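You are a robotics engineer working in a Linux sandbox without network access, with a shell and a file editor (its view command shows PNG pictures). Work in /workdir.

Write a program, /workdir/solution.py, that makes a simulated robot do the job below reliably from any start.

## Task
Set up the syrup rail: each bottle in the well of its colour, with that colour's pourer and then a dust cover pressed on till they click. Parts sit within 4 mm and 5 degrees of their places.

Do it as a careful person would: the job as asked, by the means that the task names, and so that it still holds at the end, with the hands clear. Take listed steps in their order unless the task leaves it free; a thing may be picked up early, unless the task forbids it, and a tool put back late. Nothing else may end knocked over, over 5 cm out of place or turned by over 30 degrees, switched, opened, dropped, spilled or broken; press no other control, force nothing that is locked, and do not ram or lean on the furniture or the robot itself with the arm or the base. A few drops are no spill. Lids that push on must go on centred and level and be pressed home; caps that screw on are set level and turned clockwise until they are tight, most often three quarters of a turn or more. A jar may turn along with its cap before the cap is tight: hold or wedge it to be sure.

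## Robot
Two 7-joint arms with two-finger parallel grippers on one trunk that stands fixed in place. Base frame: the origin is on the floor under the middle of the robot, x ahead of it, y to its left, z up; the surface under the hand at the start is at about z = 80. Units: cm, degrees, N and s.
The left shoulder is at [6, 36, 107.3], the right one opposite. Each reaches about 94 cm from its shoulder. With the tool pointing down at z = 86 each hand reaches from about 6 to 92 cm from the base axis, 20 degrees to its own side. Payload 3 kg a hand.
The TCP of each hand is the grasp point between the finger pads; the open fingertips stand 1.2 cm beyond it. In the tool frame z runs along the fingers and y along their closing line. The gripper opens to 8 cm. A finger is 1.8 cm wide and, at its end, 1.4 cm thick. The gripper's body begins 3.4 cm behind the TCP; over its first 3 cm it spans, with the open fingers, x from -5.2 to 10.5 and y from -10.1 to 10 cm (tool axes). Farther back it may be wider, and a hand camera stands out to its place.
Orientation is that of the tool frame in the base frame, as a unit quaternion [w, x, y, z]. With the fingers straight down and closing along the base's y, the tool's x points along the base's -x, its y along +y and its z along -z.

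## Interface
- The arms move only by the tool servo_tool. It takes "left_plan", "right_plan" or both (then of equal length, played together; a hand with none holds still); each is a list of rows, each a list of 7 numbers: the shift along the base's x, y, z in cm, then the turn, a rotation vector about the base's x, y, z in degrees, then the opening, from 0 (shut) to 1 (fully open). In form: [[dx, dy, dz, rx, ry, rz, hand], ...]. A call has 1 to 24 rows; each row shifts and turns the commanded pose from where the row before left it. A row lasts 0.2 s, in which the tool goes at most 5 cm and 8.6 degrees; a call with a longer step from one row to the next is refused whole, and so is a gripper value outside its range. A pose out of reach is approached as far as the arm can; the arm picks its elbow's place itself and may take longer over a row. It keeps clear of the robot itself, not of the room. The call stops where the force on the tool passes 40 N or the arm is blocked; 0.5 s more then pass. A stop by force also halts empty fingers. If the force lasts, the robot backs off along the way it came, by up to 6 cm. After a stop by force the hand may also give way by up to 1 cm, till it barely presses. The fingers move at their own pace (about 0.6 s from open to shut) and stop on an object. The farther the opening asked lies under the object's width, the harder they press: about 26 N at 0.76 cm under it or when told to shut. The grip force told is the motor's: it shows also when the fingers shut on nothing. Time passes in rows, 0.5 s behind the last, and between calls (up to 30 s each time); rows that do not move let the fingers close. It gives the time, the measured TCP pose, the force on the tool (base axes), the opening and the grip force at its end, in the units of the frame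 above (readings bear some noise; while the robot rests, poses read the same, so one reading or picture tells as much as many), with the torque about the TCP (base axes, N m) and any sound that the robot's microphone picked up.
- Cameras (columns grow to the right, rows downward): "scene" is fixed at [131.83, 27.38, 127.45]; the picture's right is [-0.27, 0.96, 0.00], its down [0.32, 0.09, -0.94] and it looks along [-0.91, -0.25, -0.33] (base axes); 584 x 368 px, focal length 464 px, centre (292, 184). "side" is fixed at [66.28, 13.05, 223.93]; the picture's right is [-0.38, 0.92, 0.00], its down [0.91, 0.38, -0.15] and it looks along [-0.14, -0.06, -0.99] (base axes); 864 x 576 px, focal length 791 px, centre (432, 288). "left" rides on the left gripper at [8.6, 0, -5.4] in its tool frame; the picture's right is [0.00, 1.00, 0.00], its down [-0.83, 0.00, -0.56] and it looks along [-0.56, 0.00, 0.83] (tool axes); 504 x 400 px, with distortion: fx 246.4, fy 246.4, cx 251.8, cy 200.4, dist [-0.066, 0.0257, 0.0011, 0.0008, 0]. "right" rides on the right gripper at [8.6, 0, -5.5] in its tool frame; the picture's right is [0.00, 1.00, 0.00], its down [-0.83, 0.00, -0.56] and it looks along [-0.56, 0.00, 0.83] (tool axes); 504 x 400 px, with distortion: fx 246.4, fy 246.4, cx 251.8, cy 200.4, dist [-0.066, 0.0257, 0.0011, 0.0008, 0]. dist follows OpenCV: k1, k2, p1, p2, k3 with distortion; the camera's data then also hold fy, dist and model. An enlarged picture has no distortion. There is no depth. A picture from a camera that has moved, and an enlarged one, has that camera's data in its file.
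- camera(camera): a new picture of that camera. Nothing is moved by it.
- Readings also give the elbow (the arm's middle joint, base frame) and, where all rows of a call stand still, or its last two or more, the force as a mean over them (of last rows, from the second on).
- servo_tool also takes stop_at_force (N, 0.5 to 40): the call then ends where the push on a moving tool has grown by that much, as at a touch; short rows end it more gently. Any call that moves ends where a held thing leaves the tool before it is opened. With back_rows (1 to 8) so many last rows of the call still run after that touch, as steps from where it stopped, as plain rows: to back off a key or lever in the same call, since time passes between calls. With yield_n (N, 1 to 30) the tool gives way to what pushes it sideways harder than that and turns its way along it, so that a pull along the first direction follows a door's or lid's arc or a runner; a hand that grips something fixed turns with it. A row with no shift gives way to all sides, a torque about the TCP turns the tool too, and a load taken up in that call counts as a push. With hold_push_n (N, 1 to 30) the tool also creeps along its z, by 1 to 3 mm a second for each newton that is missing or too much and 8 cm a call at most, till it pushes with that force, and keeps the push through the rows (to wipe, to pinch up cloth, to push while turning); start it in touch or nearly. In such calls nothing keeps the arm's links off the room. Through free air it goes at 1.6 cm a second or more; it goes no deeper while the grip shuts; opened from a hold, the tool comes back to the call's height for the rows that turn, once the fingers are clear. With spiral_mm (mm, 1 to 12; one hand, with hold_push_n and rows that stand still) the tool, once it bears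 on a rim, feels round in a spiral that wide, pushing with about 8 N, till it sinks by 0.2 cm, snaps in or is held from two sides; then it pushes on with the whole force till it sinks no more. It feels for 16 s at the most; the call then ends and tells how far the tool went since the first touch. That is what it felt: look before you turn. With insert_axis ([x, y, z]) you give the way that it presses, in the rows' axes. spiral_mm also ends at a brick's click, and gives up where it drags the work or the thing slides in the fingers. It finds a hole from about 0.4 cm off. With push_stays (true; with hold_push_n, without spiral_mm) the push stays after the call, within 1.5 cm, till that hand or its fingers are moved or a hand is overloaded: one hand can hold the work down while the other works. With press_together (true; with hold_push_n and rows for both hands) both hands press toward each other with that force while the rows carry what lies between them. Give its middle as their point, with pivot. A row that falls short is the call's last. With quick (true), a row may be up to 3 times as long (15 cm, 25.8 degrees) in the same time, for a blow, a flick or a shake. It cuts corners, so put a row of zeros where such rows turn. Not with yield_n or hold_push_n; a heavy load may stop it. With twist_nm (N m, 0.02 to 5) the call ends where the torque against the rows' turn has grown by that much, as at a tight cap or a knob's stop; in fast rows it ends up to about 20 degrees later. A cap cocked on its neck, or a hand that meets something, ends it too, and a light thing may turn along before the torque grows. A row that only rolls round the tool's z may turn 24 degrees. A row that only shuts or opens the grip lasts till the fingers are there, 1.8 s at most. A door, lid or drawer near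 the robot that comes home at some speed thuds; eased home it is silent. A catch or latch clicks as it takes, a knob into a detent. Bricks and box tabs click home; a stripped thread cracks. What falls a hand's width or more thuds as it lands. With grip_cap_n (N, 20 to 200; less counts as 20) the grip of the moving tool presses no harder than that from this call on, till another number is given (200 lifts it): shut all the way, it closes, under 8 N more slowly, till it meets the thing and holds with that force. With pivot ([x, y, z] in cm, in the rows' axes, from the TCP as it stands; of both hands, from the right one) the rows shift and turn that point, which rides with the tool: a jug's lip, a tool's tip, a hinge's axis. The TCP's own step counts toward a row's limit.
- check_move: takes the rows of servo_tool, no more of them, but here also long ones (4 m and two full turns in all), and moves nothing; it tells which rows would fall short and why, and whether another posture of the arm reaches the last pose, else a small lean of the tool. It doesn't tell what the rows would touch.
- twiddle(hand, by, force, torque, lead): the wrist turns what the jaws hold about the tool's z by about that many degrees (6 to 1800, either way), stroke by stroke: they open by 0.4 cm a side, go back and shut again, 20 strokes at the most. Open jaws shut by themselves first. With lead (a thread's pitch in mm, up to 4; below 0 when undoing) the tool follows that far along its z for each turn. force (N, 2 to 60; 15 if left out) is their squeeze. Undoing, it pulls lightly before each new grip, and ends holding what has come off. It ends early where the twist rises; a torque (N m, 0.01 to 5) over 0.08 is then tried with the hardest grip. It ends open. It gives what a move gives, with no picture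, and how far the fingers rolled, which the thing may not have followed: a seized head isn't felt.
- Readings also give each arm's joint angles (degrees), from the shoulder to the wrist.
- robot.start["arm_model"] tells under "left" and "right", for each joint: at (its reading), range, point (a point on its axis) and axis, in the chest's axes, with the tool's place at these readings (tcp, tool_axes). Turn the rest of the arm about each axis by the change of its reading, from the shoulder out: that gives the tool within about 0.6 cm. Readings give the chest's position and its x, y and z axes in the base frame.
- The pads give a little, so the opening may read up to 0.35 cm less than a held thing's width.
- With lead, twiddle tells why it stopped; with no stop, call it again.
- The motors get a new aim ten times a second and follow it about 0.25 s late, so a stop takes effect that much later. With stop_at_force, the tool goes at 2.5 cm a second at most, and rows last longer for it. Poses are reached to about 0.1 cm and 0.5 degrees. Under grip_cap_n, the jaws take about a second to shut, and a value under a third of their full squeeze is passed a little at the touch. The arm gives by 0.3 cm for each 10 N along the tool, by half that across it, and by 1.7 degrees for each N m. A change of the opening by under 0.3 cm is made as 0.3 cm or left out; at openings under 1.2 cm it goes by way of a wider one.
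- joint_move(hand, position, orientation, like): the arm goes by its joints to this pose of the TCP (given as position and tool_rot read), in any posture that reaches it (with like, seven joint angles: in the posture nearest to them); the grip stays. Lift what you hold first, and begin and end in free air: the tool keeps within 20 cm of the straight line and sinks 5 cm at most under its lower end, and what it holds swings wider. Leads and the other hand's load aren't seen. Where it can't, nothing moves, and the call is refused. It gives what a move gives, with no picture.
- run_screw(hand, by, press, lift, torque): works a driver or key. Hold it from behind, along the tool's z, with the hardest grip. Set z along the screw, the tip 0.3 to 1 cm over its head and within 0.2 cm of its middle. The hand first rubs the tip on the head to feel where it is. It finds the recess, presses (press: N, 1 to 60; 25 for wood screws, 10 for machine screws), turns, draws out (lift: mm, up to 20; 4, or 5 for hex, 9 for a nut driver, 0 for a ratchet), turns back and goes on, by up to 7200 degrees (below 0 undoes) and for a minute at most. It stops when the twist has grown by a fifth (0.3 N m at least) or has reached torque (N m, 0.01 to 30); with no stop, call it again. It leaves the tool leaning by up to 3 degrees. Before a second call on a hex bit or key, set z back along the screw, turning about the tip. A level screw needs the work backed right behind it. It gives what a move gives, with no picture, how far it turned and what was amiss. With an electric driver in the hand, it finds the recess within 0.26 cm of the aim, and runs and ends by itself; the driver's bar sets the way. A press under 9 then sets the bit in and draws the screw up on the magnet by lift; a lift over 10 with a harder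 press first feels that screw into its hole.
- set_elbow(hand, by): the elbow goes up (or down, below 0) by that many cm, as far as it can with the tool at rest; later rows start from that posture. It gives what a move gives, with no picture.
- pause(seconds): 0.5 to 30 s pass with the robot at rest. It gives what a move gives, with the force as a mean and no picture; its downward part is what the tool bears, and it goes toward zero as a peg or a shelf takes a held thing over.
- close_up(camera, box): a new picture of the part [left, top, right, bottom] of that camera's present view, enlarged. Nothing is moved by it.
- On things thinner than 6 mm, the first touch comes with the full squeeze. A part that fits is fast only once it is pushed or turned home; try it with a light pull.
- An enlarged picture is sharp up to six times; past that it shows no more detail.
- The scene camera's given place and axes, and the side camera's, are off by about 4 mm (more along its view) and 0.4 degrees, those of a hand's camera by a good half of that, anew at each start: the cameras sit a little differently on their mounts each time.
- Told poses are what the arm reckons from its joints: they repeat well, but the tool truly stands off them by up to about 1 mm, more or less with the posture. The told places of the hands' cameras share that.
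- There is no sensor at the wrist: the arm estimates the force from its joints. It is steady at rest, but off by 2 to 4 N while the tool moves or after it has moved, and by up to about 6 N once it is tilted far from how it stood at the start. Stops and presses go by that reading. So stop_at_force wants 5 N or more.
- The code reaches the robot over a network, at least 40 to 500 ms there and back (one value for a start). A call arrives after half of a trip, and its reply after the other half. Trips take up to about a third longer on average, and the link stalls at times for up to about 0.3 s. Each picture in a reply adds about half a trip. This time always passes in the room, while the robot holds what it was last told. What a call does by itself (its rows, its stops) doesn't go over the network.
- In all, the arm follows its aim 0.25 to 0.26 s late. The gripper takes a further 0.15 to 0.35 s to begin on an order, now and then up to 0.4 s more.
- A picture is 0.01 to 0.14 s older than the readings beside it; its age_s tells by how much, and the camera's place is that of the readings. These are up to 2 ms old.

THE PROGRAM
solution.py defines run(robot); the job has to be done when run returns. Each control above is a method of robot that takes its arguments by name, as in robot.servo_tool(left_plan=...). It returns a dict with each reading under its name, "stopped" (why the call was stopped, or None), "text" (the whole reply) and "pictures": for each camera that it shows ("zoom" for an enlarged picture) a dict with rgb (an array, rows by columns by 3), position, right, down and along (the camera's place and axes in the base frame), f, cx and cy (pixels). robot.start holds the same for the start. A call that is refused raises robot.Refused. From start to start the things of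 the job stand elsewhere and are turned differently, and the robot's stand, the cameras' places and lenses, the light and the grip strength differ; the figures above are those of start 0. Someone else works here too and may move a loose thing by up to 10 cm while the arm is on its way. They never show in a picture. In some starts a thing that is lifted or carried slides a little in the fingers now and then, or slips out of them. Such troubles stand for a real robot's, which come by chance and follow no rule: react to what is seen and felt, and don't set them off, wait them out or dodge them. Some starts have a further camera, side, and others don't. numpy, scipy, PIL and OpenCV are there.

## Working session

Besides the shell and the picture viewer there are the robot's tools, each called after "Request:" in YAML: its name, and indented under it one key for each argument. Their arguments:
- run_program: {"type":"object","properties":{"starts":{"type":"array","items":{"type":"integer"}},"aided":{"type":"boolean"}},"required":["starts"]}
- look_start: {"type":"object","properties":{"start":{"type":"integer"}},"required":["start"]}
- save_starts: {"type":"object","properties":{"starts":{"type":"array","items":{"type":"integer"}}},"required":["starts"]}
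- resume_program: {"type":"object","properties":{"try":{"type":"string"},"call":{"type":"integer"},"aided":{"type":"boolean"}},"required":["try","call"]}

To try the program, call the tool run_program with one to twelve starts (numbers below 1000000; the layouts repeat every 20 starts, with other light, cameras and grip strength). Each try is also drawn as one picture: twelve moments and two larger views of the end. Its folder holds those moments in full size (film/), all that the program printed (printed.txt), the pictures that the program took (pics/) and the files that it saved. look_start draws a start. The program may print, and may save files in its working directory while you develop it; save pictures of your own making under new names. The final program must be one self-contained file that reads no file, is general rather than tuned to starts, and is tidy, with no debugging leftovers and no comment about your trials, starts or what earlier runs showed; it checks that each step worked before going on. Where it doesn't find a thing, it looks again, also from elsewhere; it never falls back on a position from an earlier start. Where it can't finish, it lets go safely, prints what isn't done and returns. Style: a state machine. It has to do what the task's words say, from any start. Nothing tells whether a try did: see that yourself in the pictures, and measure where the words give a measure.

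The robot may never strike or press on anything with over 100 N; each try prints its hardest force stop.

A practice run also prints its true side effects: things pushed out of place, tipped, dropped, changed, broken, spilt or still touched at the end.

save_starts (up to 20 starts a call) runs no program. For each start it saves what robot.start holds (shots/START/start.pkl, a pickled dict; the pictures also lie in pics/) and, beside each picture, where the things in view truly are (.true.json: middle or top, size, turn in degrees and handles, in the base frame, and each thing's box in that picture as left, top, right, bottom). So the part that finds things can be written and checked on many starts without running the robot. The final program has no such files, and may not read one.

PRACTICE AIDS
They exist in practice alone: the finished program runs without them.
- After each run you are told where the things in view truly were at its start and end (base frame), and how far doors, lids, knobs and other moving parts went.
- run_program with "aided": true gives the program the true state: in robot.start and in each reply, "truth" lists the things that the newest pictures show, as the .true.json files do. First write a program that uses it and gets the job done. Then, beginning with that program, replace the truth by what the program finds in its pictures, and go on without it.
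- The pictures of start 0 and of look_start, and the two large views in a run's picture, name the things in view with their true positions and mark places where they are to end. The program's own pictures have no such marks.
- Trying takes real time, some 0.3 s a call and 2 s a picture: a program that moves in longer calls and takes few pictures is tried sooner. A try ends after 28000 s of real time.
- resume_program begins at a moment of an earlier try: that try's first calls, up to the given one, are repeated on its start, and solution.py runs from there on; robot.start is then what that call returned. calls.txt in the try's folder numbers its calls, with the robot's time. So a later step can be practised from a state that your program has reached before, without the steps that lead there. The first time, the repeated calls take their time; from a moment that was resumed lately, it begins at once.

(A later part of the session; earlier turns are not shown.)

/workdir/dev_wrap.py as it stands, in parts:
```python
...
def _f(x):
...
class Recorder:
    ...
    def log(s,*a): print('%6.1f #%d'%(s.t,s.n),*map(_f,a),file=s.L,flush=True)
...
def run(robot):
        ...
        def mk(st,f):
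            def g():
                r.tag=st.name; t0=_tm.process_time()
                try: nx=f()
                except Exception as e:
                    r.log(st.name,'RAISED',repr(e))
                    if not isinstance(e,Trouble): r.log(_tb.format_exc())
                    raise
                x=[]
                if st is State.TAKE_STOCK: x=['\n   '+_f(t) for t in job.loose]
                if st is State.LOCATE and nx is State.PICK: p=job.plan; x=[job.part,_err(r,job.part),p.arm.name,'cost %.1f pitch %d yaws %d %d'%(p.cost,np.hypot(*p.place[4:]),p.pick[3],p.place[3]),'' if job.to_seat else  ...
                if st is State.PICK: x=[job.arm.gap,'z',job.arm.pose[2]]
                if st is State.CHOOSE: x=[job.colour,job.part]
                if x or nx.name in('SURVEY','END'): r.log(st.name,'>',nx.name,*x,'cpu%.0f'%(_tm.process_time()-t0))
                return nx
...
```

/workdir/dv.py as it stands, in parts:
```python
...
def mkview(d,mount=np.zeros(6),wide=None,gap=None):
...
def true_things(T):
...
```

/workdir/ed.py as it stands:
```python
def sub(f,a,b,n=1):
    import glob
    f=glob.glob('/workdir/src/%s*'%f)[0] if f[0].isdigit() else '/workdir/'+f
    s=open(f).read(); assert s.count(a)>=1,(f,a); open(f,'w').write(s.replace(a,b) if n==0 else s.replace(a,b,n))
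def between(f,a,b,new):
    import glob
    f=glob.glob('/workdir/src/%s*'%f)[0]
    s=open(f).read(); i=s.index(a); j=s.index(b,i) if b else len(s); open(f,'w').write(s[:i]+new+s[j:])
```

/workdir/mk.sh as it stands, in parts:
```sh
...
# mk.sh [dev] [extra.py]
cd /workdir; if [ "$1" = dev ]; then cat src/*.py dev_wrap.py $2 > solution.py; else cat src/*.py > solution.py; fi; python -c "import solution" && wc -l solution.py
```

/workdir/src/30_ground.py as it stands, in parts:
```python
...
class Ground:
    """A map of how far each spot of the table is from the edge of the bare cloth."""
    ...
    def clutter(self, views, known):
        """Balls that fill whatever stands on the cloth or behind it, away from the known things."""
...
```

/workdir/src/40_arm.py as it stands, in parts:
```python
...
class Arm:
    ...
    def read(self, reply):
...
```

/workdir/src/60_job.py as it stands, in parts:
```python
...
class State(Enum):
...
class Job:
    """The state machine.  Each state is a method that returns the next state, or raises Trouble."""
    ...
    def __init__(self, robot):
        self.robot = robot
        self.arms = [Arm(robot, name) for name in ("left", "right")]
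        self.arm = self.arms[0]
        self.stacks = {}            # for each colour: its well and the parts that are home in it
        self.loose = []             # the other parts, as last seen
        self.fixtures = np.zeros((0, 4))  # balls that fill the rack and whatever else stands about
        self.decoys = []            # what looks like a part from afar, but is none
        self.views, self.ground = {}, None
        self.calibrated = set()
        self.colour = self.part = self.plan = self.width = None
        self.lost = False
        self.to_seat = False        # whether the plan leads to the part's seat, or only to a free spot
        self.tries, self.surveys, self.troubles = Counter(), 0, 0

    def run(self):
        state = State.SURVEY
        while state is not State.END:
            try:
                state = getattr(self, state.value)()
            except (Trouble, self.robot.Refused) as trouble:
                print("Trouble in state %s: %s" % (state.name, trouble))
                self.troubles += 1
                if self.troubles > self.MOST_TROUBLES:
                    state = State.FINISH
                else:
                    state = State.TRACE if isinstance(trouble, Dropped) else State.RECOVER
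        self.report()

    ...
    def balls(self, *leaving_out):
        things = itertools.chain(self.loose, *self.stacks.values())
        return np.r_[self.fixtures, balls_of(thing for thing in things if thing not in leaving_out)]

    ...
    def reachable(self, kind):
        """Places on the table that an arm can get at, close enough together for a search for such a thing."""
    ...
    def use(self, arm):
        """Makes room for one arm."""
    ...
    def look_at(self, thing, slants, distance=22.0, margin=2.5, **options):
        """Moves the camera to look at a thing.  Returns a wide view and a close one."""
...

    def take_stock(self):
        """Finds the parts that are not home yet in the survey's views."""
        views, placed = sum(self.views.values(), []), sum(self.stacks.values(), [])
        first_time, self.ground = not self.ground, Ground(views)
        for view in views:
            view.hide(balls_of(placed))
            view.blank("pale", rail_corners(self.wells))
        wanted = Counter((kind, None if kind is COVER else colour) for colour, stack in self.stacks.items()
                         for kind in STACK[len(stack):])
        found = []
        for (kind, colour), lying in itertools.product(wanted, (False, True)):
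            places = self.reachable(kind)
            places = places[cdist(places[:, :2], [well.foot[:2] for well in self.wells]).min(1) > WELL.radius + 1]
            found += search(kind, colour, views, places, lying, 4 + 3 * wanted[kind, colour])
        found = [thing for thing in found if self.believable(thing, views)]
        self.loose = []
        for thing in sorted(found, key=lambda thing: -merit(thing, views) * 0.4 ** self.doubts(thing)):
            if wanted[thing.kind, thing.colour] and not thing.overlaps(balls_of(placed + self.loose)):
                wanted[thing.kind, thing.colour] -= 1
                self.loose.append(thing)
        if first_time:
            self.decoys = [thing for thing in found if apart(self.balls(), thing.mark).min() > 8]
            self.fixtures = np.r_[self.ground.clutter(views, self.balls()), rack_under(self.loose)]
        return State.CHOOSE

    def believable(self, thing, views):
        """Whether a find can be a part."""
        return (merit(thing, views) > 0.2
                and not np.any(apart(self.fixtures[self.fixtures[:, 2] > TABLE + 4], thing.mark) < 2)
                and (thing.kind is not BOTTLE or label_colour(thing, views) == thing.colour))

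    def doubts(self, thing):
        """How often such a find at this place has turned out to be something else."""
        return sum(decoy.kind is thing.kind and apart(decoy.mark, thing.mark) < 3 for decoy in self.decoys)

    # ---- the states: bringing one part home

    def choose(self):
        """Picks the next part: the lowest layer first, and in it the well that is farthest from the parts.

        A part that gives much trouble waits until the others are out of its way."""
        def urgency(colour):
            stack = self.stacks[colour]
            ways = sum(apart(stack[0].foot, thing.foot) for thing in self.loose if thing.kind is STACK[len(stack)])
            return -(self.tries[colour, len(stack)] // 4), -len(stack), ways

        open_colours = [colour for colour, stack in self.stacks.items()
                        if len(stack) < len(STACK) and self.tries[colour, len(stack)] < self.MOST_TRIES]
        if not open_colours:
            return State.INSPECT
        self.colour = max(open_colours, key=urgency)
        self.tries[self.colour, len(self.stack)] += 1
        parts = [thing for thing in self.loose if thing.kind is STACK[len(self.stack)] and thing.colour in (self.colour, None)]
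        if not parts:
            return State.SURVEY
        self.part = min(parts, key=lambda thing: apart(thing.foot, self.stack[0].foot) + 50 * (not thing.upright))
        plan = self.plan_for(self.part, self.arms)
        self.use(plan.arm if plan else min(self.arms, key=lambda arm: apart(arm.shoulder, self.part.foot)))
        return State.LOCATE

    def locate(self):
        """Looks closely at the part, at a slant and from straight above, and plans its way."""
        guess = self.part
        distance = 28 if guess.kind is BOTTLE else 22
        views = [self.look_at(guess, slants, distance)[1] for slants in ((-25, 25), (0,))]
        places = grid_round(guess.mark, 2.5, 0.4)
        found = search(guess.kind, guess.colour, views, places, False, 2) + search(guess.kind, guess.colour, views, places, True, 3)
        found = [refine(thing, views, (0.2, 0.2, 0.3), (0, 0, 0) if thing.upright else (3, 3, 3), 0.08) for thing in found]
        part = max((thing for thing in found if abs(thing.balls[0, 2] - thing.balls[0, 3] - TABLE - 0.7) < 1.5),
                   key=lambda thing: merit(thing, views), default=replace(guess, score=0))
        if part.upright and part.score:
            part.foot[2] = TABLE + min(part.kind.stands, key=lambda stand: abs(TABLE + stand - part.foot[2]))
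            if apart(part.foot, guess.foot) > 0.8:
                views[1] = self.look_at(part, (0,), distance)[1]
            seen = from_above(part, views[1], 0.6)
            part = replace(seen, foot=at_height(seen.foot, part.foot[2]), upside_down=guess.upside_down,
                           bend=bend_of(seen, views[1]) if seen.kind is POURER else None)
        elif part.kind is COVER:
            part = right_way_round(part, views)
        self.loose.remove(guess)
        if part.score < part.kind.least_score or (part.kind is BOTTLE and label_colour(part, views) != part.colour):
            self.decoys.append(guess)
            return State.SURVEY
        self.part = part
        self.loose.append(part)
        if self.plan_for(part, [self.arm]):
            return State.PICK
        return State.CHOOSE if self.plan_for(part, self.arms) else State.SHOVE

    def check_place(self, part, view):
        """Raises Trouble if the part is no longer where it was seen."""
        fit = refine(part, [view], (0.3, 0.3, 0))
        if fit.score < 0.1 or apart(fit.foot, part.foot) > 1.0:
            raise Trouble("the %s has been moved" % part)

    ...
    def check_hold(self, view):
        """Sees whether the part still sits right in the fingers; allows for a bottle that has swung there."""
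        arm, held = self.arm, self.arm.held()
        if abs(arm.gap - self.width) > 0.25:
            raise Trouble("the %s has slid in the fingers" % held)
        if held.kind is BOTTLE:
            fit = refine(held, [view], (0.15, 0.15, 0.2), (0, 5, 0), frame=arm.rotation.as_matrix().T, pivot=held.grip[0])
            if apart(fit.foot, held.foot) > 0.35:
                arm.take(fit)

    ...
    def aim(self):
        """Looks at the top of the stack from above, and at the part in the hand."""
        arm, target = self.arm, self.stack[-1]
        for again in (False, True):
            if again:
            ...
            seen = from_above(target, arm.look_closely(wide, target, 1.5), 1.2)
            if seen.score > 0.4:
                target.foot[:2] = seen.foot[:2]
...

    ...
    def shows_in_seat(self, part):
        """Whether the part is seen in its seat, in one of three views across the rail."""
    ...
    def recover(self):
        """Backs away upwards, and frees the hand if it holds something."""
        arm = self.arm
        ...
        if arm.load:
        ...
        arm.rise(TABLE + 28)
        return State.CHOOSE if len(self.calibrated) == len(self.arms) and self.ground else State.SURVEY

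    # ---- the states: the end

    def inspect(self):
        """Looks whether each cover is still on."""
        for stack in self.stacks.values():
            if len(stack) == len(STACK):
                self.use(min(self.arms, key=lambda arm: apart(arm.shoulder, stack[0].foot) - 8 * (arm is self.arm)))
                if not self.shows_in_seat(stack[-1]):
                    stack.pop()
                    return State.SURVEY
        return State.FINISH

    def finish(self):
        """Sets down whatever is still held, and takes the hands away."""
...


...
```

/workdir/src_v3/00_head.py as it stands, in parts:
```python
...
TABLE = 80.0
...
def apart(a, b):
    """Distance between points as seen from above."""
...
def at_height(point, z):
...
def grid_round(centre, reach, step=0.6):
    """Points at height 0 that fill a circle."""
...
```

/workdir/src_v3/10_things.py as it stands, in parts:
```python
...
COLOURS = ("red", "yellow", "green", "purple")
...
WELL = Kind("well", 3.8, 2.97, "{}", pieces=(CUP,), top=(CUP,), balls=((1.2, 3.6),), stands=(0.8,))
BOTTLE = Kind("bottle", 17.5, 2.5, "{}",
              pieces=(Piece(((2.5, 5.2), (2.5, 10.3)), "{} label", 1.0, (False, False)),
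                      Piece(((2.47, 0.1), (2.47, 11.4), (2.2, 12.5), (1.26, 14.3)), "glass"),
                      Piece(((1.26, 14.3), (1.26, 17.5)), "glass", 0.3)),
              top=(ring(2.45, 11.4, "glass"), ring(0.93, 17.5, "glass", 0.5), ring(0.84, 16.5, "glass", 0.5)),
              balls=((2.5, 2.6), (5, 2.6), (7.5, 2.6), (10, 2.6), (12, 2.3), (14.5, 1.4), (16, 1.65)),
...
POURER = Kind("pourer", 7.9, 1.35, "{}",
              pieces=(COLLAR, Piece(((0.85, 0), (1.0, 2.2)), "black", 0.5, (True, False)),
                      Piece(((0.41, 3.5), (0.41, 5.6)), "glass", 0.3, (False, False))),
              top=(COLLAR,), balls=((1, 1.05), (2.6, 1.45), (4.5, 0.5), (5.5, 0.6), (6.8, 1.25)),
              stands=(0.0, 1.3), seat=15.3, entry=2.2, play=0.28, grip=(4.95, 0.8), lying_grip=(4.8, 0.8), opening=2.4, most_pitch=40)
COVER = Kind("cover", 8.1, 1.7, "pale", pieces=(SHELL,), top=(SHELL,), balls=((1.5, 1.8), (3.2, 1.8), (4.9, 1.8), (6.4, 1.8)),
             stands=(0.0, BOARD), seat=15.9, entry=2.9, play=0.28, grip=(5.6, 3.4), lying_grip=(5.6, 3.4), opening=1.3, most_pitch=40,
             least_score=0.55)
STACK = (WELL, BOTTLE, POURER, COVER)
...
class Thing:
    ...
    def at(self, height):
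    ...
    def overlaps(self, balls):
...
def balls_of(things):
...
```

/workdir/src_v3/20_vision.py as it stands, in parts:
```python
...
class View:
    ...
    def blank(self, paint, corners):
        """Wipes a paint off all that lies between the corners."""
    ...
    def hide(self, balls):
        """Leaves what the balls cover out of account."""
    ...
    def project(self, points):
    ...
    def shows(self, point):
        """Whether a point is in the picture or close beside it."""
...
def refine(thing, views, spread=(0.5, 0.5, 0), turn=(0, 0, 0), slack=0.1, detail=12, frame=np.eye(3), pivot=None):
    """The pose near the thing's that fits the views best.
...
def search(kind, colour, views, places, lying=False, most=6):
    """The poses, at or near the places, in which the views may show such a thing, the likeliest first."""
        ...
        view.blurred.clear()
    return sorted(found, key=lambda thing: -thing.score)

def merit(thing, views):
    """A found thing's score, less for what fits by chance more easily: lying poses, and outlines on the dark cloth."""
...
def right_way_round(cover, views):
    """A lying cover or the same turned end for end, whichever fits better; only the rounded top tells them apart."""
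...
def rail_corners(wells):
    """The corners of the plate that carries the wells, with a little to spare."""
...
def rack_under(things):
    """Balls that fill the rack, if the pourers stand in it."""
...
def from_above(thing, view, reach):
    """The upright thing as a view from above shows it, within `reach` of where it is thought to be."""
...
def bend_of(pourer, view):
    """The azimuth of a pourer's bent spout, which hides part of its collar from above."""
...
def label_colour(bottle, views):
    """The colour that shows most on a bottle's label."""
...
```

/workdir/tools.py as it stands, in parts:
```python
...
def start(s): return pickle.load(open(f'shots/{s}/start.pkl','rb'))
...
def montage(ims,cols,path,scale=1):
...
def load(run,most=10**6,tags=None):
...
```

```bash
cd /workdir && cat > t26.py <<'E'
from dv import *
run,a,b=sys.argv[1],int(sys.argv[2]),int(sys.argv[3])
D=[d for d in load(run,tags=['SURVEY']) if a<=d['n']<=b]; V=[mkview(d) for d in D]
class R: pass
r=R(); r.start=start(int(run.split('start')[1])%20); J=Job(r)
T={}
for d in D:
    for t in d['truth']: T[t['name'],tuple(t['centre'])]=t
T=true_things(T.values()); W=[t for t in T if t.kind is WELL]
placed=W+[t for t in T if t.kind is not WELL and min(apart(t.foot,w.foot) for w in W)<1.5]
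for v in V: v.hide(balls_of(placed)); v.blank('pale',rail_corners(W))
P=J.reachable(COVER); P=P[cdist(P[:,:2],[w.foot[:2] for w in W]).min(1)>4]
for t in search(COVER,None,V,P,False,16): print(t.foot.round(1),'%.2f %.2f'%(t.score,merit(t,V)))
for t in T:
    if t.kind is COVER: f=refine(t,[v for v in V if v.shows(t.mark)],(.3,.3,0),slack=.25,detail=5); print('true',t.foot,'%.2f'%f.score)
E
python t26.py 021_start15 474 492; grep -m1 -A13 TAKE_STOCK runs/021_start15/log.txt | grep cover
```

```text
[73.7 62.2 80. ] 0.78 0.64
[ 56.9 -37.   80.9] 0.72 0.68
[ 57.3 -18.9  80.9] 0.69 0.62
[ 57.  -30.9  80.9] 0.68 0.65
[ 56.8 -37.1  80. ] 0.66 0.61
[73.5 60.6 80.9] 0.63 0.51
[ 57.1 -24.8  80.9] 0.62 0.60
[ 57.3 -19.   80. ] 0.61 0.55
[ 82.3 -47.6  80.9] 0.48 0.39
[41.2 69.7 80. ] 0.41 0.36
[41.3 72.2 80.9] 0.41 0.36
[ 72.8 -37.7  80.9] 0.39 0.29
[73.2 56.3 80. ] 0.36 0.27
[35.5 13.6 80.9] 0.28 0.27
[40.  57.4 80. ] 0.27 0.24
[62.1 29.5 80. ] 0.26 0.22
true [ 57.1  -18.8   80.85] 0.69
true [ 57.   -24.8   80.85] 0.62
true [ 56.9  -30.8   80.85] 0.68
true [ 56.8  -36.8   80.85] 0.72
   cover@[57.23, -18.81, 80.9] s0.77 
   cover@[57.08, -24.88, 80.9] s0.69 
   cover@[56.96, -30.84, 80.9] s0.65 
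   cover@[56.87, -36.85, 80.9] s0.67 
```

```bash
cd /workdir && python - <<'E'
import glob,re,collections,numpy as np
C=collections.defaultdict(list)
for d in sorted(glob.glob('/workdir/runs/0*_*')):
    if d.split('/')[-1][:3] not in('016','017','018','019','021'): continue
    inj=False
    for l in open(d+'/log.txt'):
        if 'LOCATE > PICK' in l: k=re.search(r'(bottle|pourer|cover)',l).group(1)+(' lying' if ' ax[' in l else ''); inj=False
        if 'INJECTED' in l and 'after' in l: inj=round(np.linalg.norm(eval(re.search(r'\[.*\]',l).group(0))),1)
        if ' seat ' in l: k='seat'
        if 'hover s' in l:
            s=float(re.search(r'hover s(-?[\d.]+)',l).group(1)); v=np.hypot(*eval(re.search(r'\[.*\]',l).group(0))[:2])
            C[k,bool(inj)].append((s,round(v,2),inj))
for k,v in sorted(C.items()):
    print(k,len(v),[(a,float(b),float(c)) for a,b,c in v] if k[1] else ('lowest',[x[0] for x in sorted(v)[:6]],'med',np.median([x[0] for x in v]),'farthest',sorted([float(x[1]) for x in v])[-5:]))
A=[]
for d in sorted(glob.glob('/workdir/runs/0*_*')):
    if d.split('/')[-1][:3] not in('016','017','018','019'): continue
    L=open(d+'/log.txt').read().split('\n')
    for a,b in zip(L,L[1:]):
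        if ('hold gap' in a or 'corrected' in a) and 'above' in b: A.append((re.search('(well|bottle|pourer)@',b).group(1),float(re.search(r' s([\d.]+)',b).group(1)),*eval(re.search(r' d (\[.*?\])',b).group(1))))
for k in('well','bottle','pourer'):
    X=np.array([a[1:] for a in A if a[0]==k]); print(k,len(X),np.percentile(X,[0,5,50,95,100],axis=0).round(2).T.tolist())
E
```

```text
('bottle', False) 118 ('lowest', [0.35, 0.37, 0.4, 0.4, 0.41, 0.42], 'med', np.float64(0.48), 'farthest', [0.18, 0.19, 0.19, 0.2, 0.23])
('bottle', True) 4 [(0.14, 1.1, 4.0), (0.1, 0.97, 4.0), (0.14, 0.6, 4.0), (0.21, 0.89, 4.0)]
('bottle lying', False) 1 ('lowest', [0.61], 'med', np.float64(0.61), 'farthest', [0.08])
('cover', False) 156 ('lowest', [0.46, 0.53, 0.59, 0.6, 0.61, 0.62], 'med', np.float64(0.745), 'farthest', [0.53, 0.56, 0.6, 1.16, 1.29])
('cover', True) 8 [(0.09, 0.71, 2.0), (0.1, 1.08, 6.0), (0.09, 0.34, 6.0), (0.18, 0.9, 2.0), (0.3, 1.62, 6.0), (0.09, 0.79, 2.0), (0.12, 1.1, 2.0), (0.09, 0.69, 6.0)]
('cover lying', False) 10 ('lowest', [0.17, 0.74, 0.93, 0.95, 0.97, 0.99], 'med', np.float64(0.98), 'farthest', [0.15, 0.24, 0.65, 0.72, 2.35])
('pourer', False) 136 ('lowest', [0.35, 0.36, 0.36, 0.37, 0.38, 0.38], 'med', np.float64(0.495), 'farthest', [0.31, 0.34, 0.48, 0.52, 0.6])
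('pourer', True) 8 [(0.52, 1.22, 1.4), (0.03, 0.35, 6.0), (0.52, 1.42, 1.4), (0.03, 1.32, 6.0), (0.46, 1.45, 1.4), (0.03, 1.07, 6.0), (0.52, 1.35, 1.4), (0.01, 1.13, 6.0)]
('pourer lying', False) 9 ('lowest', [0.42, 0.42, 0.44, 0.45, 0.49, 0.5], 'med', np.float64(0.49), 'farthest', [0.17, 0.19, 0.24, 0.25, 0.27])
('seat', False) 16 ('lowest', [0.43, 0.49, 0.49, 0.5, 0.5, 0.5], 'med', np.float64(0.52), 'farthest', [0.17, 0.17, 0.21, 0.21, 0.22])
well 96 [[0.79, 0.83, 0.9, 0.91, 0.91], [-0.17, -0.14, -0.03, 0.14, 0.2], [-0.25, -0.1, 0.02, 0.22, 0.26], [-0.13, 0.14, 0.42, 0.62, 0.71]]
bottle 93 [[0.63, 0.7, 0.79, 0.92, 0.94], [-0.19, -0.15, 0.03, 0.17, 0.29], [-0.19, -0.14, -0.02, 0.09, 0.18], [-0.8, -0.44, -0.14, 0.18, 0.33]]
pourer 102 [[0.86, 0.87, 0.91, 0.92, 0.92], [-0.21, -0.17, -0.02, 0.11, 0.21], [-0.23, -0.16, 0.0, 0.14, 0.18], [-0.36, -0.22, -0.04, 0.19, 0.4]]
```

```bash
cd /workdir && cat > /tmp/e.py <<'E'
from ed import *
sub('60','fit.score < 0.1 or','fit.score < 0.25 or')
sub('60','if abs(arm.gap - self.width) > 0.25:','if abs(arm.gap - self.width) > 0.12 + 0.04 * self.width:')
sub('60','if seen.score > 0.4:','if seen.score > 0.5 and abs(seen.foot[2] - target.foot[2]) < 1.5:')
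sub('60','''        self.decoys = []            # what looks like a part from afar, but is none
''','''        self.lookalikes = []        # further finds of the last survey, to keep clear of
        self.decoys = []            # what has looked like a part from afar, but is none
        self.unseen = []            # covers that were put on, but then not seen there
''')
sub('60','things = itertools.chain(self.loose, *self.stacks.values())','things = itertools.chain(self.loose, self.lookalikes, *self.stacks.values())')
between('60','''        found = [thing for thing in found if self.believable''','''    def believable''','''        found = [thing for thing in found if self.believable(thing, views)]
        found.sort(key=lambda thing: -merit(thing, views) * self.trust(thing))
        self.loose, self.lookalikes = [], []
        for thing in found:
            if wanted[thing.kind, thing.colour] and not thing.overlaps(balls_of(placed + self.loose)):
                wanted[thing.kind, thing.colour] -= 1
                self.loose.append(thing)
        if first_time:
            self.decoys = [thing for thing in found if apart(self.balls(), thing.mark).min() > 8]
            self.fixtures = np.r_[self.ground.clutter(views, self.balls()), rack_under(self.loose)]
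        self.lookalikes = [thing for thing in found if thing.upright and merit(thing, views) > 0.45
                           and not thing.overlaps(balls_of(placed + self.loose))]
        return State.CHOOSE

''')
between('60','    def doubts(','    # ---- the states: bringing','''    def trust(self, thing):
        """A find counts more where such a part was seen before, and less where one turned out to be none."""
        known, doubts = (sum(other.kind is thing.kind and apart(other.mark, thing.mark) < 3 for other in others)
                         for others in (self.loose, self.decoys))
        return 1.3 ** known * 0.4 ** doubts

''')
between('60','    def locate(self):','        self.part = part\n        self.loose.append(part)\n        if self.plan_for','''    def sight(self, guess):
        """Looks at a part at a slant and from straight above.  Returns how it stands or lies, and the two views."""
        kind, colour, places = guess.kind, guess.colour, grid_round(guess.mark, 2.5, 0.4)
        views = [self.look_at(guess, slants, 28 if kind is BOTTLE else 22)[1] for slants in ((-25, 25), (0,))]
        found = search(kind, colour, views, places, False, 2) + search(kind, colour, views, places, True, 3)
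        found = [refine(thing, views, (0.2, 0.2, 0.3), (0 if thing.upright else 3,) * 3, 0.08) for thing in found]
        found = [thing for thing in found if abs(thing.balls[0, 2] - thing.balls[0, 3] - TABLE - 0.7) < 1.5]
        return max(found, key=lambda thing: merit(thing, views), default=replace(guess, score=0)), views

    def locate(self):
        """Finds the part's exact place, and plans its way."""
        guess = self.part
        part, views = self.sight(guess)
        if apart(part.mark, guess.mark) > 0.8:
            part, views = self.sight(part)
        if part.upright and part.score:
            part.foot[2] = TABLE + min(part.kind.stands, key=lambda stand: abs(TABLE + stand - part.foot[2]))
            seen = from_above(part, views[1], 0.6)
            part = replace(seen, foot=at_height(seen.foot, part.foot[2]), upside_down=guess.upside_down,
                           bend=bend_of(seen, views[1]) if seen.kind is POURER else None)
        elif part.kind is COVER:
            part = right_way_round(part, views)
        self.loose.remove(guess)
        if (part.score < part.kind.least_score or part.overlaps(balls_of(self.loose))
                or (part.kind is BOTTLE and label_colour(part, views) != part.colour)):
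            self.decoys.append(guess)
            return State.SURVEY
''')
sub('60','''        return State.CHOOSE if len(self.calibrated) == len(self.arms) and self.ground else State.SURVEY
''','''        return State.SURVEY
''')
sub('60','''        """Backs away upwards, and frees the hand if it holds something."""''','''        """Backs away upwards; then frees the hand if it holds something, and else looks the table over anew."""''')
between('60','    def inspect(self):','    def finish(','''    def inspect(self):
        """Looks whether each cover is still on.  One that is not seen there, even after a new survey, counts as off."""
        for stack in self.stacks.values():
            if len(stack) == len(STACK):
                self.use(min(self.arms, key=lambda arm: apart(arm.shoulder, stack[0].foot) - 8 * (arm is self.arm)))
                if not self.shows_in_seat(stack[-1]):
                    self.unseen.append(stack.pop() if stack[-1] in self.unseen else stack[-1])
                    return State.SURVEY
        return State.FINISH

''')
sub('60','except (Trouble, self.robot.Refused) as trouble:','except (Trouble, self.robot.Refused, ValueError) as trouble:')
sub('dev_wrap.py',"x=['\\n   '+_f(t) for t in job.loose]","x=['\\n   '+_f(t) for t in job.loose]+['\\n   like '+_f(t) for t in job.lookalikes]")
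E
PYTHONPATH=. python /tmp/e.py && cat > t27.py <<'E'
# replay every survey of the runs: loose vs truth, lookalikes near parts
from dv import *
import pickle
class R: pass
for rd in sorted(glob.glob('runs/'+sys.argv[1])):
    run=rd[5:]; D=load(run,tags=['SURVEY']); r=R(); r.start=start(int(run.split('start')[1])%20); J=Job(r)
    mounts={d['h']:d['mount'] for d in load(run,tags=['LOCATE'])}; out=''
    for i in range(0,min(len(D),8*int(sys.argv[2]))-7,8):
        S=D[i:i+8]; J.views={0:[mkview(d,mounts.get(d['h'],np.zeros(6))) for d in S]}
        T=true_things({(t['name'],tuple(t['centre'])):t for d in S for t in d['truth']}.values()); W=[t for t in T if t.kind is WELL]
        J.stacks={w.colour:sorted([t for t in T if apart(t.foot,w.foot)<1.5 and (t.kind is WELL or t.t['tilt']<5)],key=lambda t:STACK.index(t.kind)) for w in W}
        J.take_stock(); P=[t for t in T if t not in sum(J.stacks.values(),[])]
        miss=[str(t) for t in P if not any(x.kind is t.kind and apart(x.at(x.kind.height/2),t.c)<2 for x in J.loose)]
        near=['%s %s %.2f'%(x,x.foot.round(0),x.score) for x in J.lookalikes if min(apart(x.foot,t.foot) for t in T)<12]
        out+=' | %d %s %s'%(len(J.lookalikes),miss or '',near or '')
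    print(run,out,flush=True)
E
(python t27.py '021_*' 9 > /tmp/o1 2>&1 & python t27.py '01[89]_*' 2 > /tmp/o2 2>&1; wait; cut -c1-600 /tmp/o1 /tmp/o2)
```

```text
021_start11  | 0   | 1   | 1 ['yellow bottle']  | 0   | 0   | 0   | 0   | 1  
021_start13  | 1   | 0   | 0   | 0   | 2   | 2   | 0   | 2  
021_start15  | 0   | 1   | 1   | 0   | 2   | 0   | 2   | 1   | 0  
021_start2  | 0   | 0   | 1   | 0   | 1   | 2   | 0   | 0   | 0  
018_start10  | 0  
018_start12  | 0   | 3  
018_start13  | 1  
018_start14  | 0  
018_start16  | 1  
018_start3  | 0  
018_start7  | 0   | 0  
018_start8  | 1   | 1 ['cover'] ['cover [ 57. -26.  81.] 0.47']
019_start1  | 1   | 0  
019_start18  | 0   | 0  
019_start19  | 0 ['green bottle']  | 0  
019_start5  | 0   | 0  
019_start6  | 0   | 0  
019_start9  | 1   | 0  
```

```bash
cd /workdir && cat > t28.py <<'E'
from dv import *
class R: pass
ims=[]
for run,i,col in(('019_start19',0,'green'),('021_start11',16,'yellow')):
    D=load(run,tags=['SURVEY']); r=R(); r.start=start(int(run.split('start')[1])%20); J=Job(r)
    mounts={d['h']:d['mount'] for d in load(run,tags=['LOCATE'])}
    S=D[i:i+8]; V=[mkview(d,mounts[d['h']]) for d in S]
    T=true_things({(t['name'],tuple(t['centre'])):t for d in S for t in d['truth']}.values()); W=[t for t in T if t.kind is WELL]
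    P=J.reachable(BOTTLE); P=P[cdist(P[:,:2],[w.foot[:2] for w in W]).min(1)>4]
    for t in search(BOTTLE,col,V,P,False,7): print(t.foot.round(1),'%.2f'%t.score,label_colour(t,V))
    t=[t for t in T if t.kind is BOTTLE and t.colour==col][0]; f=refine(t,[v for v in V if v.shows(t.mark)],(.3,.3,0),slack=.25,detail=5); print('true',t.foot,'%.2f'%f.score,label_colour(f,V))
    for v in V:
        if v.shows(t.mark):
            u=v.project(t.mark).astype(int); im=np.pad(v.picture['rgb'],((150,150),(150,150),(0,0)))[u[1]+90:u[1]+210,u[0]+90:u[0]+210]; ims.append(cv2.resize(im,(240,240)))
montage(ims,8,'/tmp/a.png')
E
python t28.py
```

```text
[52.4 34.1 80.9] 0.26 purple
[66.2 -2.  80. ] 0.26 green
[61.2 25.9 80.9] 0.25 red
[ 50.  -34.4  80. ] 0.24 green
[46.9 25.8 80. ] 0.24 purple
[72.8 66.4 80. ] 0.24 green
[54.1 27.8 80. ] 0.22 purple
true [58.   38.9  80.85] 0.38 green
[62.2 24.3 80. ] 0.29 red
[62.  16.8 80. ] 0.22 red
[62.1  8.6 80. ] 0.22 yellow
[62.5  0.2 80. ] 0.22 green
[ 63.7 -16.5  80. ] 0.21 purple
[ 59.4 -34.6  80.9] 0.20 green
[ 53.4 -15.7  80. ] 0.20 yellow
true [52.5  44.1  80.85] 0.50 red
```

View /tmp/a.png

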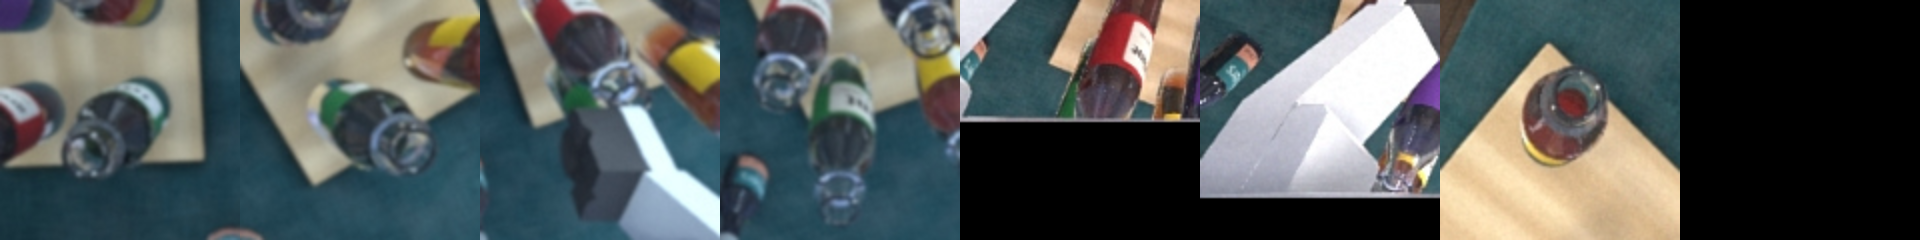

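```bash
cd /workdir && cat > t29.py <<'E'
from dv import *
class R: pass
src=open('src/20_vision.py').read().replace('return sorted(found, key=lambda thing: -thing.score)','return found'); exec(src)
for rd in sorted(glob.glob('runs/'+sys.argv[1])):
    run=rd[5:]; D=load(run,tags=['SURVEY']); r=R(); r.start=start(int(run.split('start')[1])%20); J=Job(r)
    mounts={d['h']:d['mount'] for d in load(run,tags=['LOCATE'])}
    S=D[:8]; V=[mkview(d,mounts[d['h']]) for d in S]
    T=true_things({(t['name'],tuple(t['centre'])):t for d in S for t in d['truth']}.values()); W=[t for t in T if t.kind is WELL]
    for v in V: v.hide(balls_of(W)); v.blank('pale',rail_corners(W))
    out=''
    for kind,col in [(BOTTLE,c) for c in COLOURS]+[(POURER,c) for c in COLOURS]+[(COVER,None)]:
        P=J.reachable(kind); P=P[cdist(P[:,:2],[w.foot[:2] for w in W]).min(1)>4]; F=search(kind,col,V,P,False,20)
        for t in T:
            if t.kind is kind and t.colour==col:
                k=[i for i,f in enumerate(F) if apart(f.foot,t.foot)<1.2]; out+=' %s%s'%(kind.name[0],'%d:%.0f'%(k[0],100*max(F[i].score for i in k)) if k else '--')
    print(run.ljust(12),out,flush=True)
E
(python t29.py '01[68]_*' > /tmp/o1 2>&1 & (python t29.py '019_*'; python t29.py '021_*') > /tmp/o2 2>&1; wait; cut -c1-200 /tmp/o1 /tmp/o2)
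```

```text
016_start0    b0:40 b0:36 b0:46 b0:43 p0:52 p0:55 p0:53 p0:56 c0:67 c3:63 c1:71 c2:68
016_start11   b0:49 b0:45 b0:48 b0:52 p0:50 p0:52 p0:50 p0:52 c0:69 c1:66 c2:65 c3:64
016_start15   b0:51 b0:45 b0:38 b0:53 p0:49 p0:57 p0:48 p0:46 c0:78 c1:69 c2:66 c3:66
016_start17   b0:49 b0:38 b0:40 b0:46 p0:47 p0:55 p0:50 p0:47 c0:77 c2:73 c1:79 c3:76
016_start4    b0:47 b0:46 b0:39 b0:44 p0:52 p0:59 p0:51 p0:51 c0:72 c2:69 c1:73 c3:68
018_start10   b0:41 b0:41 b0:44 b0:52 p0:52 p0:57 p0:52 p0:51 c0:70 c2:69 c1:74 c3:68
018_start12   b0:48 b0:35 b2:46 b0:53 p0:50 p0:52 p0:51 p0:50 c1:74 c0:76 c2:79 c3:75
018_start13   b0:46 b0:38 b0:39 b0:53 p0:48 p0:56 p0:52 p0:47 c0:77 c2:73 c1:74 c3:76
018_start14   b0:46 b0:40 b0:46 b0:52 p0:47 p0:53 p0:50 p0:49 c2:69 c0:72 c1:78 c3:74
018_start16   b0:47 b0:40 b0:46 b0:53 p0:52 p0:55 p0:53 p0:51 c0:76 c1:71 c2:69 c3:74
018_start3    b0:49 b0:40 b0:46 b0:55 p0:52 p0:56 p0:51 p0:50 c0:76 c1:68 c2:66 c3:74
018_start7    b0:43 b0:44 b0:38 b0:53 p0:51 p0:55 p0:49 p0:47 c0:73 c1:65 c2:67 c3:64
018_start8    b0:49 b0:41 b0:45 b0:51 p0:47 p0:57 p0:50 p0:47 c2:62 c1:71 c0:78 c3:75
019_start1    b0:42 b0:39 b0:44 b0:40 p0:52 p0:53 p0:50 p0:49 c2:68 c1:68 c0:76 c3:74
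019_start18   b0:49 b0:35 b2:38 b0:43 p0:49 p0:53 p0:48 p0:48 c0:75 c2:72 c1:77 c3:76
019_start19   b0:36 b0:37 b10:38 b0:41 p0:54 p0:58 p0:53 p0:52 c0:73 c2:66 c1:66 c3:64
019_start5    b0:46 b0:45 b1:46 b0:54 p0:43 p0:55 p0:43 p0:39 c0:77 c1:74 c2:80 c3:76
019_start6    b0:49 b0:38 b3:41 b0:56 p0:53 p0:54 p0:53 p0:54 c0:72 c1:69 c2:73 c3:73
019_start9    b0:49 b0:39 b0:40 b0:46 p0:52 p0:52 p0:54 p0:53 c0:75 c2:70 c1:73 c3:73
021_start11   b0:50 b0:51 b0:48 b0:53 p0:51 p0:52 p0:52 p0:52 c0:70 c1:67 c2:67 c3:65
021_start13   b0:46 b0:39 b0:39 b0:54 p0:48 p0:56 p0:52 p0:48 c0:78 c2:73 c1:76 c3:76
021_start15   b0:51 b0:39 b0:38 b0:44 p0:49 p0:58 p0:48 p0:45 c0:77 c1:69 c2:65 c3:66
021_start2    b0:49 b1:37 b1:35 b0:52 p0:48 p0:54 p0:50 p0:46 c0:78 c1:72 c2:68 c3:67
```

```bash
cd /workdir && cat > /tmp/e.py <<'E'
from ed import *
between('60','    def take_stock(self):','    def believable','''    def take_stock(self):
        """Finds the parts that are not home yet in the survey's views; asks for more surveys if some are in doubt."""
        views, placed = sum(self.views.values(), []), sum(self.stacks.values(), [])
        self.ground = Ground(views)
        for view in views:
            view.hide(balls_of(placed))
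            view.blank("pale", rail_corners(self.wells))
        wanted = Counter((kind, None if kind is COVER else colour) for colour, stack in self.stacks.items()
                         for kind in STACK[len(stack):])
        found = []
        for (kind, colour), lying in itertools.product(wanted, (False, True)):
            places = self.reachable(kind)
            places = places[cdist(places[:, :2], [well.foot[:2] for well in self.wells]).min(1) > WELL.radius + 1]
            found += search(kind, colour, views, places, lying, (4 if lying else 12) + 3 * wanted[kind, colour])
        found = [thing for thing in found if self.believable(thing, views)]
        found.sort(key=lambda thing: -merit(thing, views) * self.trust(thing))
        self.loose, self.lookalikes = [], []
        for thing in found:
            if wanted[thing.kind, thing.colour] and not thing.overlaps(balls_of(placed + self.loose)):
                wanted[thing.kind, thing.colour] -= 1
                self.loose.append(thing)
        sure = not any(wanted.values()) and all(merit(thing, views) > 0.3 for thing in self.loose)
        self.unsure_surveys = 0 if sure else self.unsure_surveys + 1
        if self.unsure_surveys in (1, 2):
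            return State.SURVEY
        if not len(self.fixtures):
            self.decoys = [thing for thing in found if apart(self.balls(), thing.mark).min() > 8]
            self.fixtures = np.r_[self.ground.clutter(views, self.balls()), rack_under(self.loose)]
        self.lookalikes = [thing for thing in found if thing.upright and merit(thing, views) > 0.45
                           and not thing.overlaps(balls_of(placed + self.loose))]
        return State.CHOOSE

''')
sub('60','self.tries, self.surveys, self.troubles = Counter(), 0, 0','self.tries, self.surveys, self.unsure_surveys, self.troubles = Counter(), 0, 0, 0')
sub('60','''        self.part = part
        self.loose.append(part)
        if self.plan_for''','''        self.part = part
        self.loose.append(part)
        self.lookalikes = [thing for thing in self.lookalikes if not thing.overlaps(part.balls)]
        if self.plan_for''')
E
PYTHONPATH=. python /tmp/e.py && sed -i "s/J.take_stock(); P=/nx=J.take_stock(); out+=' AGAIN' if nx is State.SURVEY else ''; P=/" t27.py && (python t27.py '021_*' 6 > /tmp/o1 2>&1 & python t27.py '019_*' 6 > /tmp/o2 2>&1; wait; cut -c1-400 /tmp/o1 /tmp/o2)
```

```text
021_start11  | 0   | 1   AGAIN | 0 ['yellow bottle']  | 0   | 0   | 0  
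021_start13  | 1   | 0   | 0   | 0   | 2   | 2  
021_start15  | 0   | 1   | 1   | 0   | 2   | 0  
021_start2  | 0   | 0   | 1   | 0   | 1   | 2  
019_start1  | 2   | 0   | 0   | 0 ['green pourer']  | 3   | 2  
019_start18  | 0   | 1   | 1   | 0   | 0   | 2  
019_start19  | 0   | 0   | 0   | 0   | 0   | 0  
019_start5  | 0   | 0   | 2   | 0   | 1   | 1  
019_start6  | 0   | 0   | 1   | 0   | 0   | 1  
019_start9  | 1   | 0   | 0   | 0   | 0   | 0  
```

```bash
cd /workdir && awk 'length>120{print FILENAME":"FNR": "length": "$0}' src/*.py | sed 's/^src\///; s/_[a-z]*.py//' | cut -c1-170; python -m pyflakes --version 2>&1 | head -1
```

```text
10:60: 121:               stands=(0.0, BOARD), seat=0.0, entry=3.8, play=0.5, grip=(14.55, 3.05), lying_grip=(8.0, 5.0), opening=2.4,
10:66: 134:               stands=(0.0, 1.3), seat=15.3, entry=2.2, play=0.28, grip=(4.95, 0.8), lying_grip=(4.8, 0.8), opening=2.4, most_pitch=40)
10:67: 126: COVER = Kind("cover", 8.1, 1.7, "pale", pieces=(SHELL,), top=(SHELL,), balls=((1.5, 1.8), (3.2, 1.8), (4.9, 1.8), (6.4, 1.8)),
10:68: 134:              stands=(0.0, BOARD), seat=15.9, entry=2.9, play=0.28, grip=(5.6, 3.4), lying_grip=(5.6, 3.4), opening=1.3, most_pitch=40,
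20:90: 123:     limit = (corners[:-1, 0] + slopes * (rise - corners[:-1, 1])) / (np.linalg.norm(across, axis=-1, keepdims=True) + 1e-6)
20:190: 130:         found.append(refine(Thing(kind, colour, feet[best], axes[best]), showing, (slack, slack, 0), (0, 0, 10 * lying), 0.25, 5))
20:224: 121:     return np.array([[*at_height(first + way * (last - first), TABLE + 1.3), 2.2] for way in np.linspace(-0.1, 1.1, 12)])
20:285: 127:         values = optimize.least_squares(misfits, np.concatenate([mount, *(well.foot[:2] for well in wells)]), loss="soft_l1").x
30:16: 122:         """For the points at a height over the spots: whether the cloth is seen through them, in two views if possible."""
40:57: 130:         return replace(self.load, foot=pose[:3] + attitude(pose).apply(self.load.foot), axis=attitude(pose).apply(self.load.axis))
40:70: 125:             corner = np.arccos(np.clip((self.FORE ** 2 + stretch ** 2 - self.UPPER ** 2) / (2 * self.FORE * stretch), -1, 1))
40:75: 122:         twist = np.degrees(np.arccos(np.clip(np.sum(unit(np.cross(forearm, fingers)) * np.cross(UP, outward), 1), -1, 1)))
40:89: 130:         return cost + 10.0 ** mishaps - 1 + NEVER * ((stretch > 70.5) | (spare < 12) | (twist > 125) | (bend > 150) | (room < 21))
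40:231: 128:         return self.view(self.robot.close_up(camera=self.name, box=[int(value) for value in (*low, *high)])["pictures"]["zoom"])
50:56: 128:         between = [arm.strain(shifted(picks[i] + part_way * (places[j] - picks[i]), 10 * UP)) for part_way in (0.25, 0.5, 0.75)]
50:79: 137:     costs = (pitches / 30) ** 2 + np.max([crowding(box_clearance(shifted(starts, z * UP), hand_boxes(0), own) + 0.1) for z in (0, 2)], 0)
60:220: 127:         parts = [thing for thing in self.loose if thing.kind is STACK[len(self.stack)] and thing.colour in (self.colour, None)]
60:310: 122:             fit = refine(held, [view], (0.15, 0.15, 0.2), (0, 5, 0), frame=arm.rotation.as_matrix().T, pivot=held.grip[0])
60:319: 122:         return arm.viewpoint(target.mark, 21 + (target.kind is BOTTLE) * 6, (0,), self.balls(), aims=(-24, -8), shun=shun)
python3.13: No module named pyflakes
```

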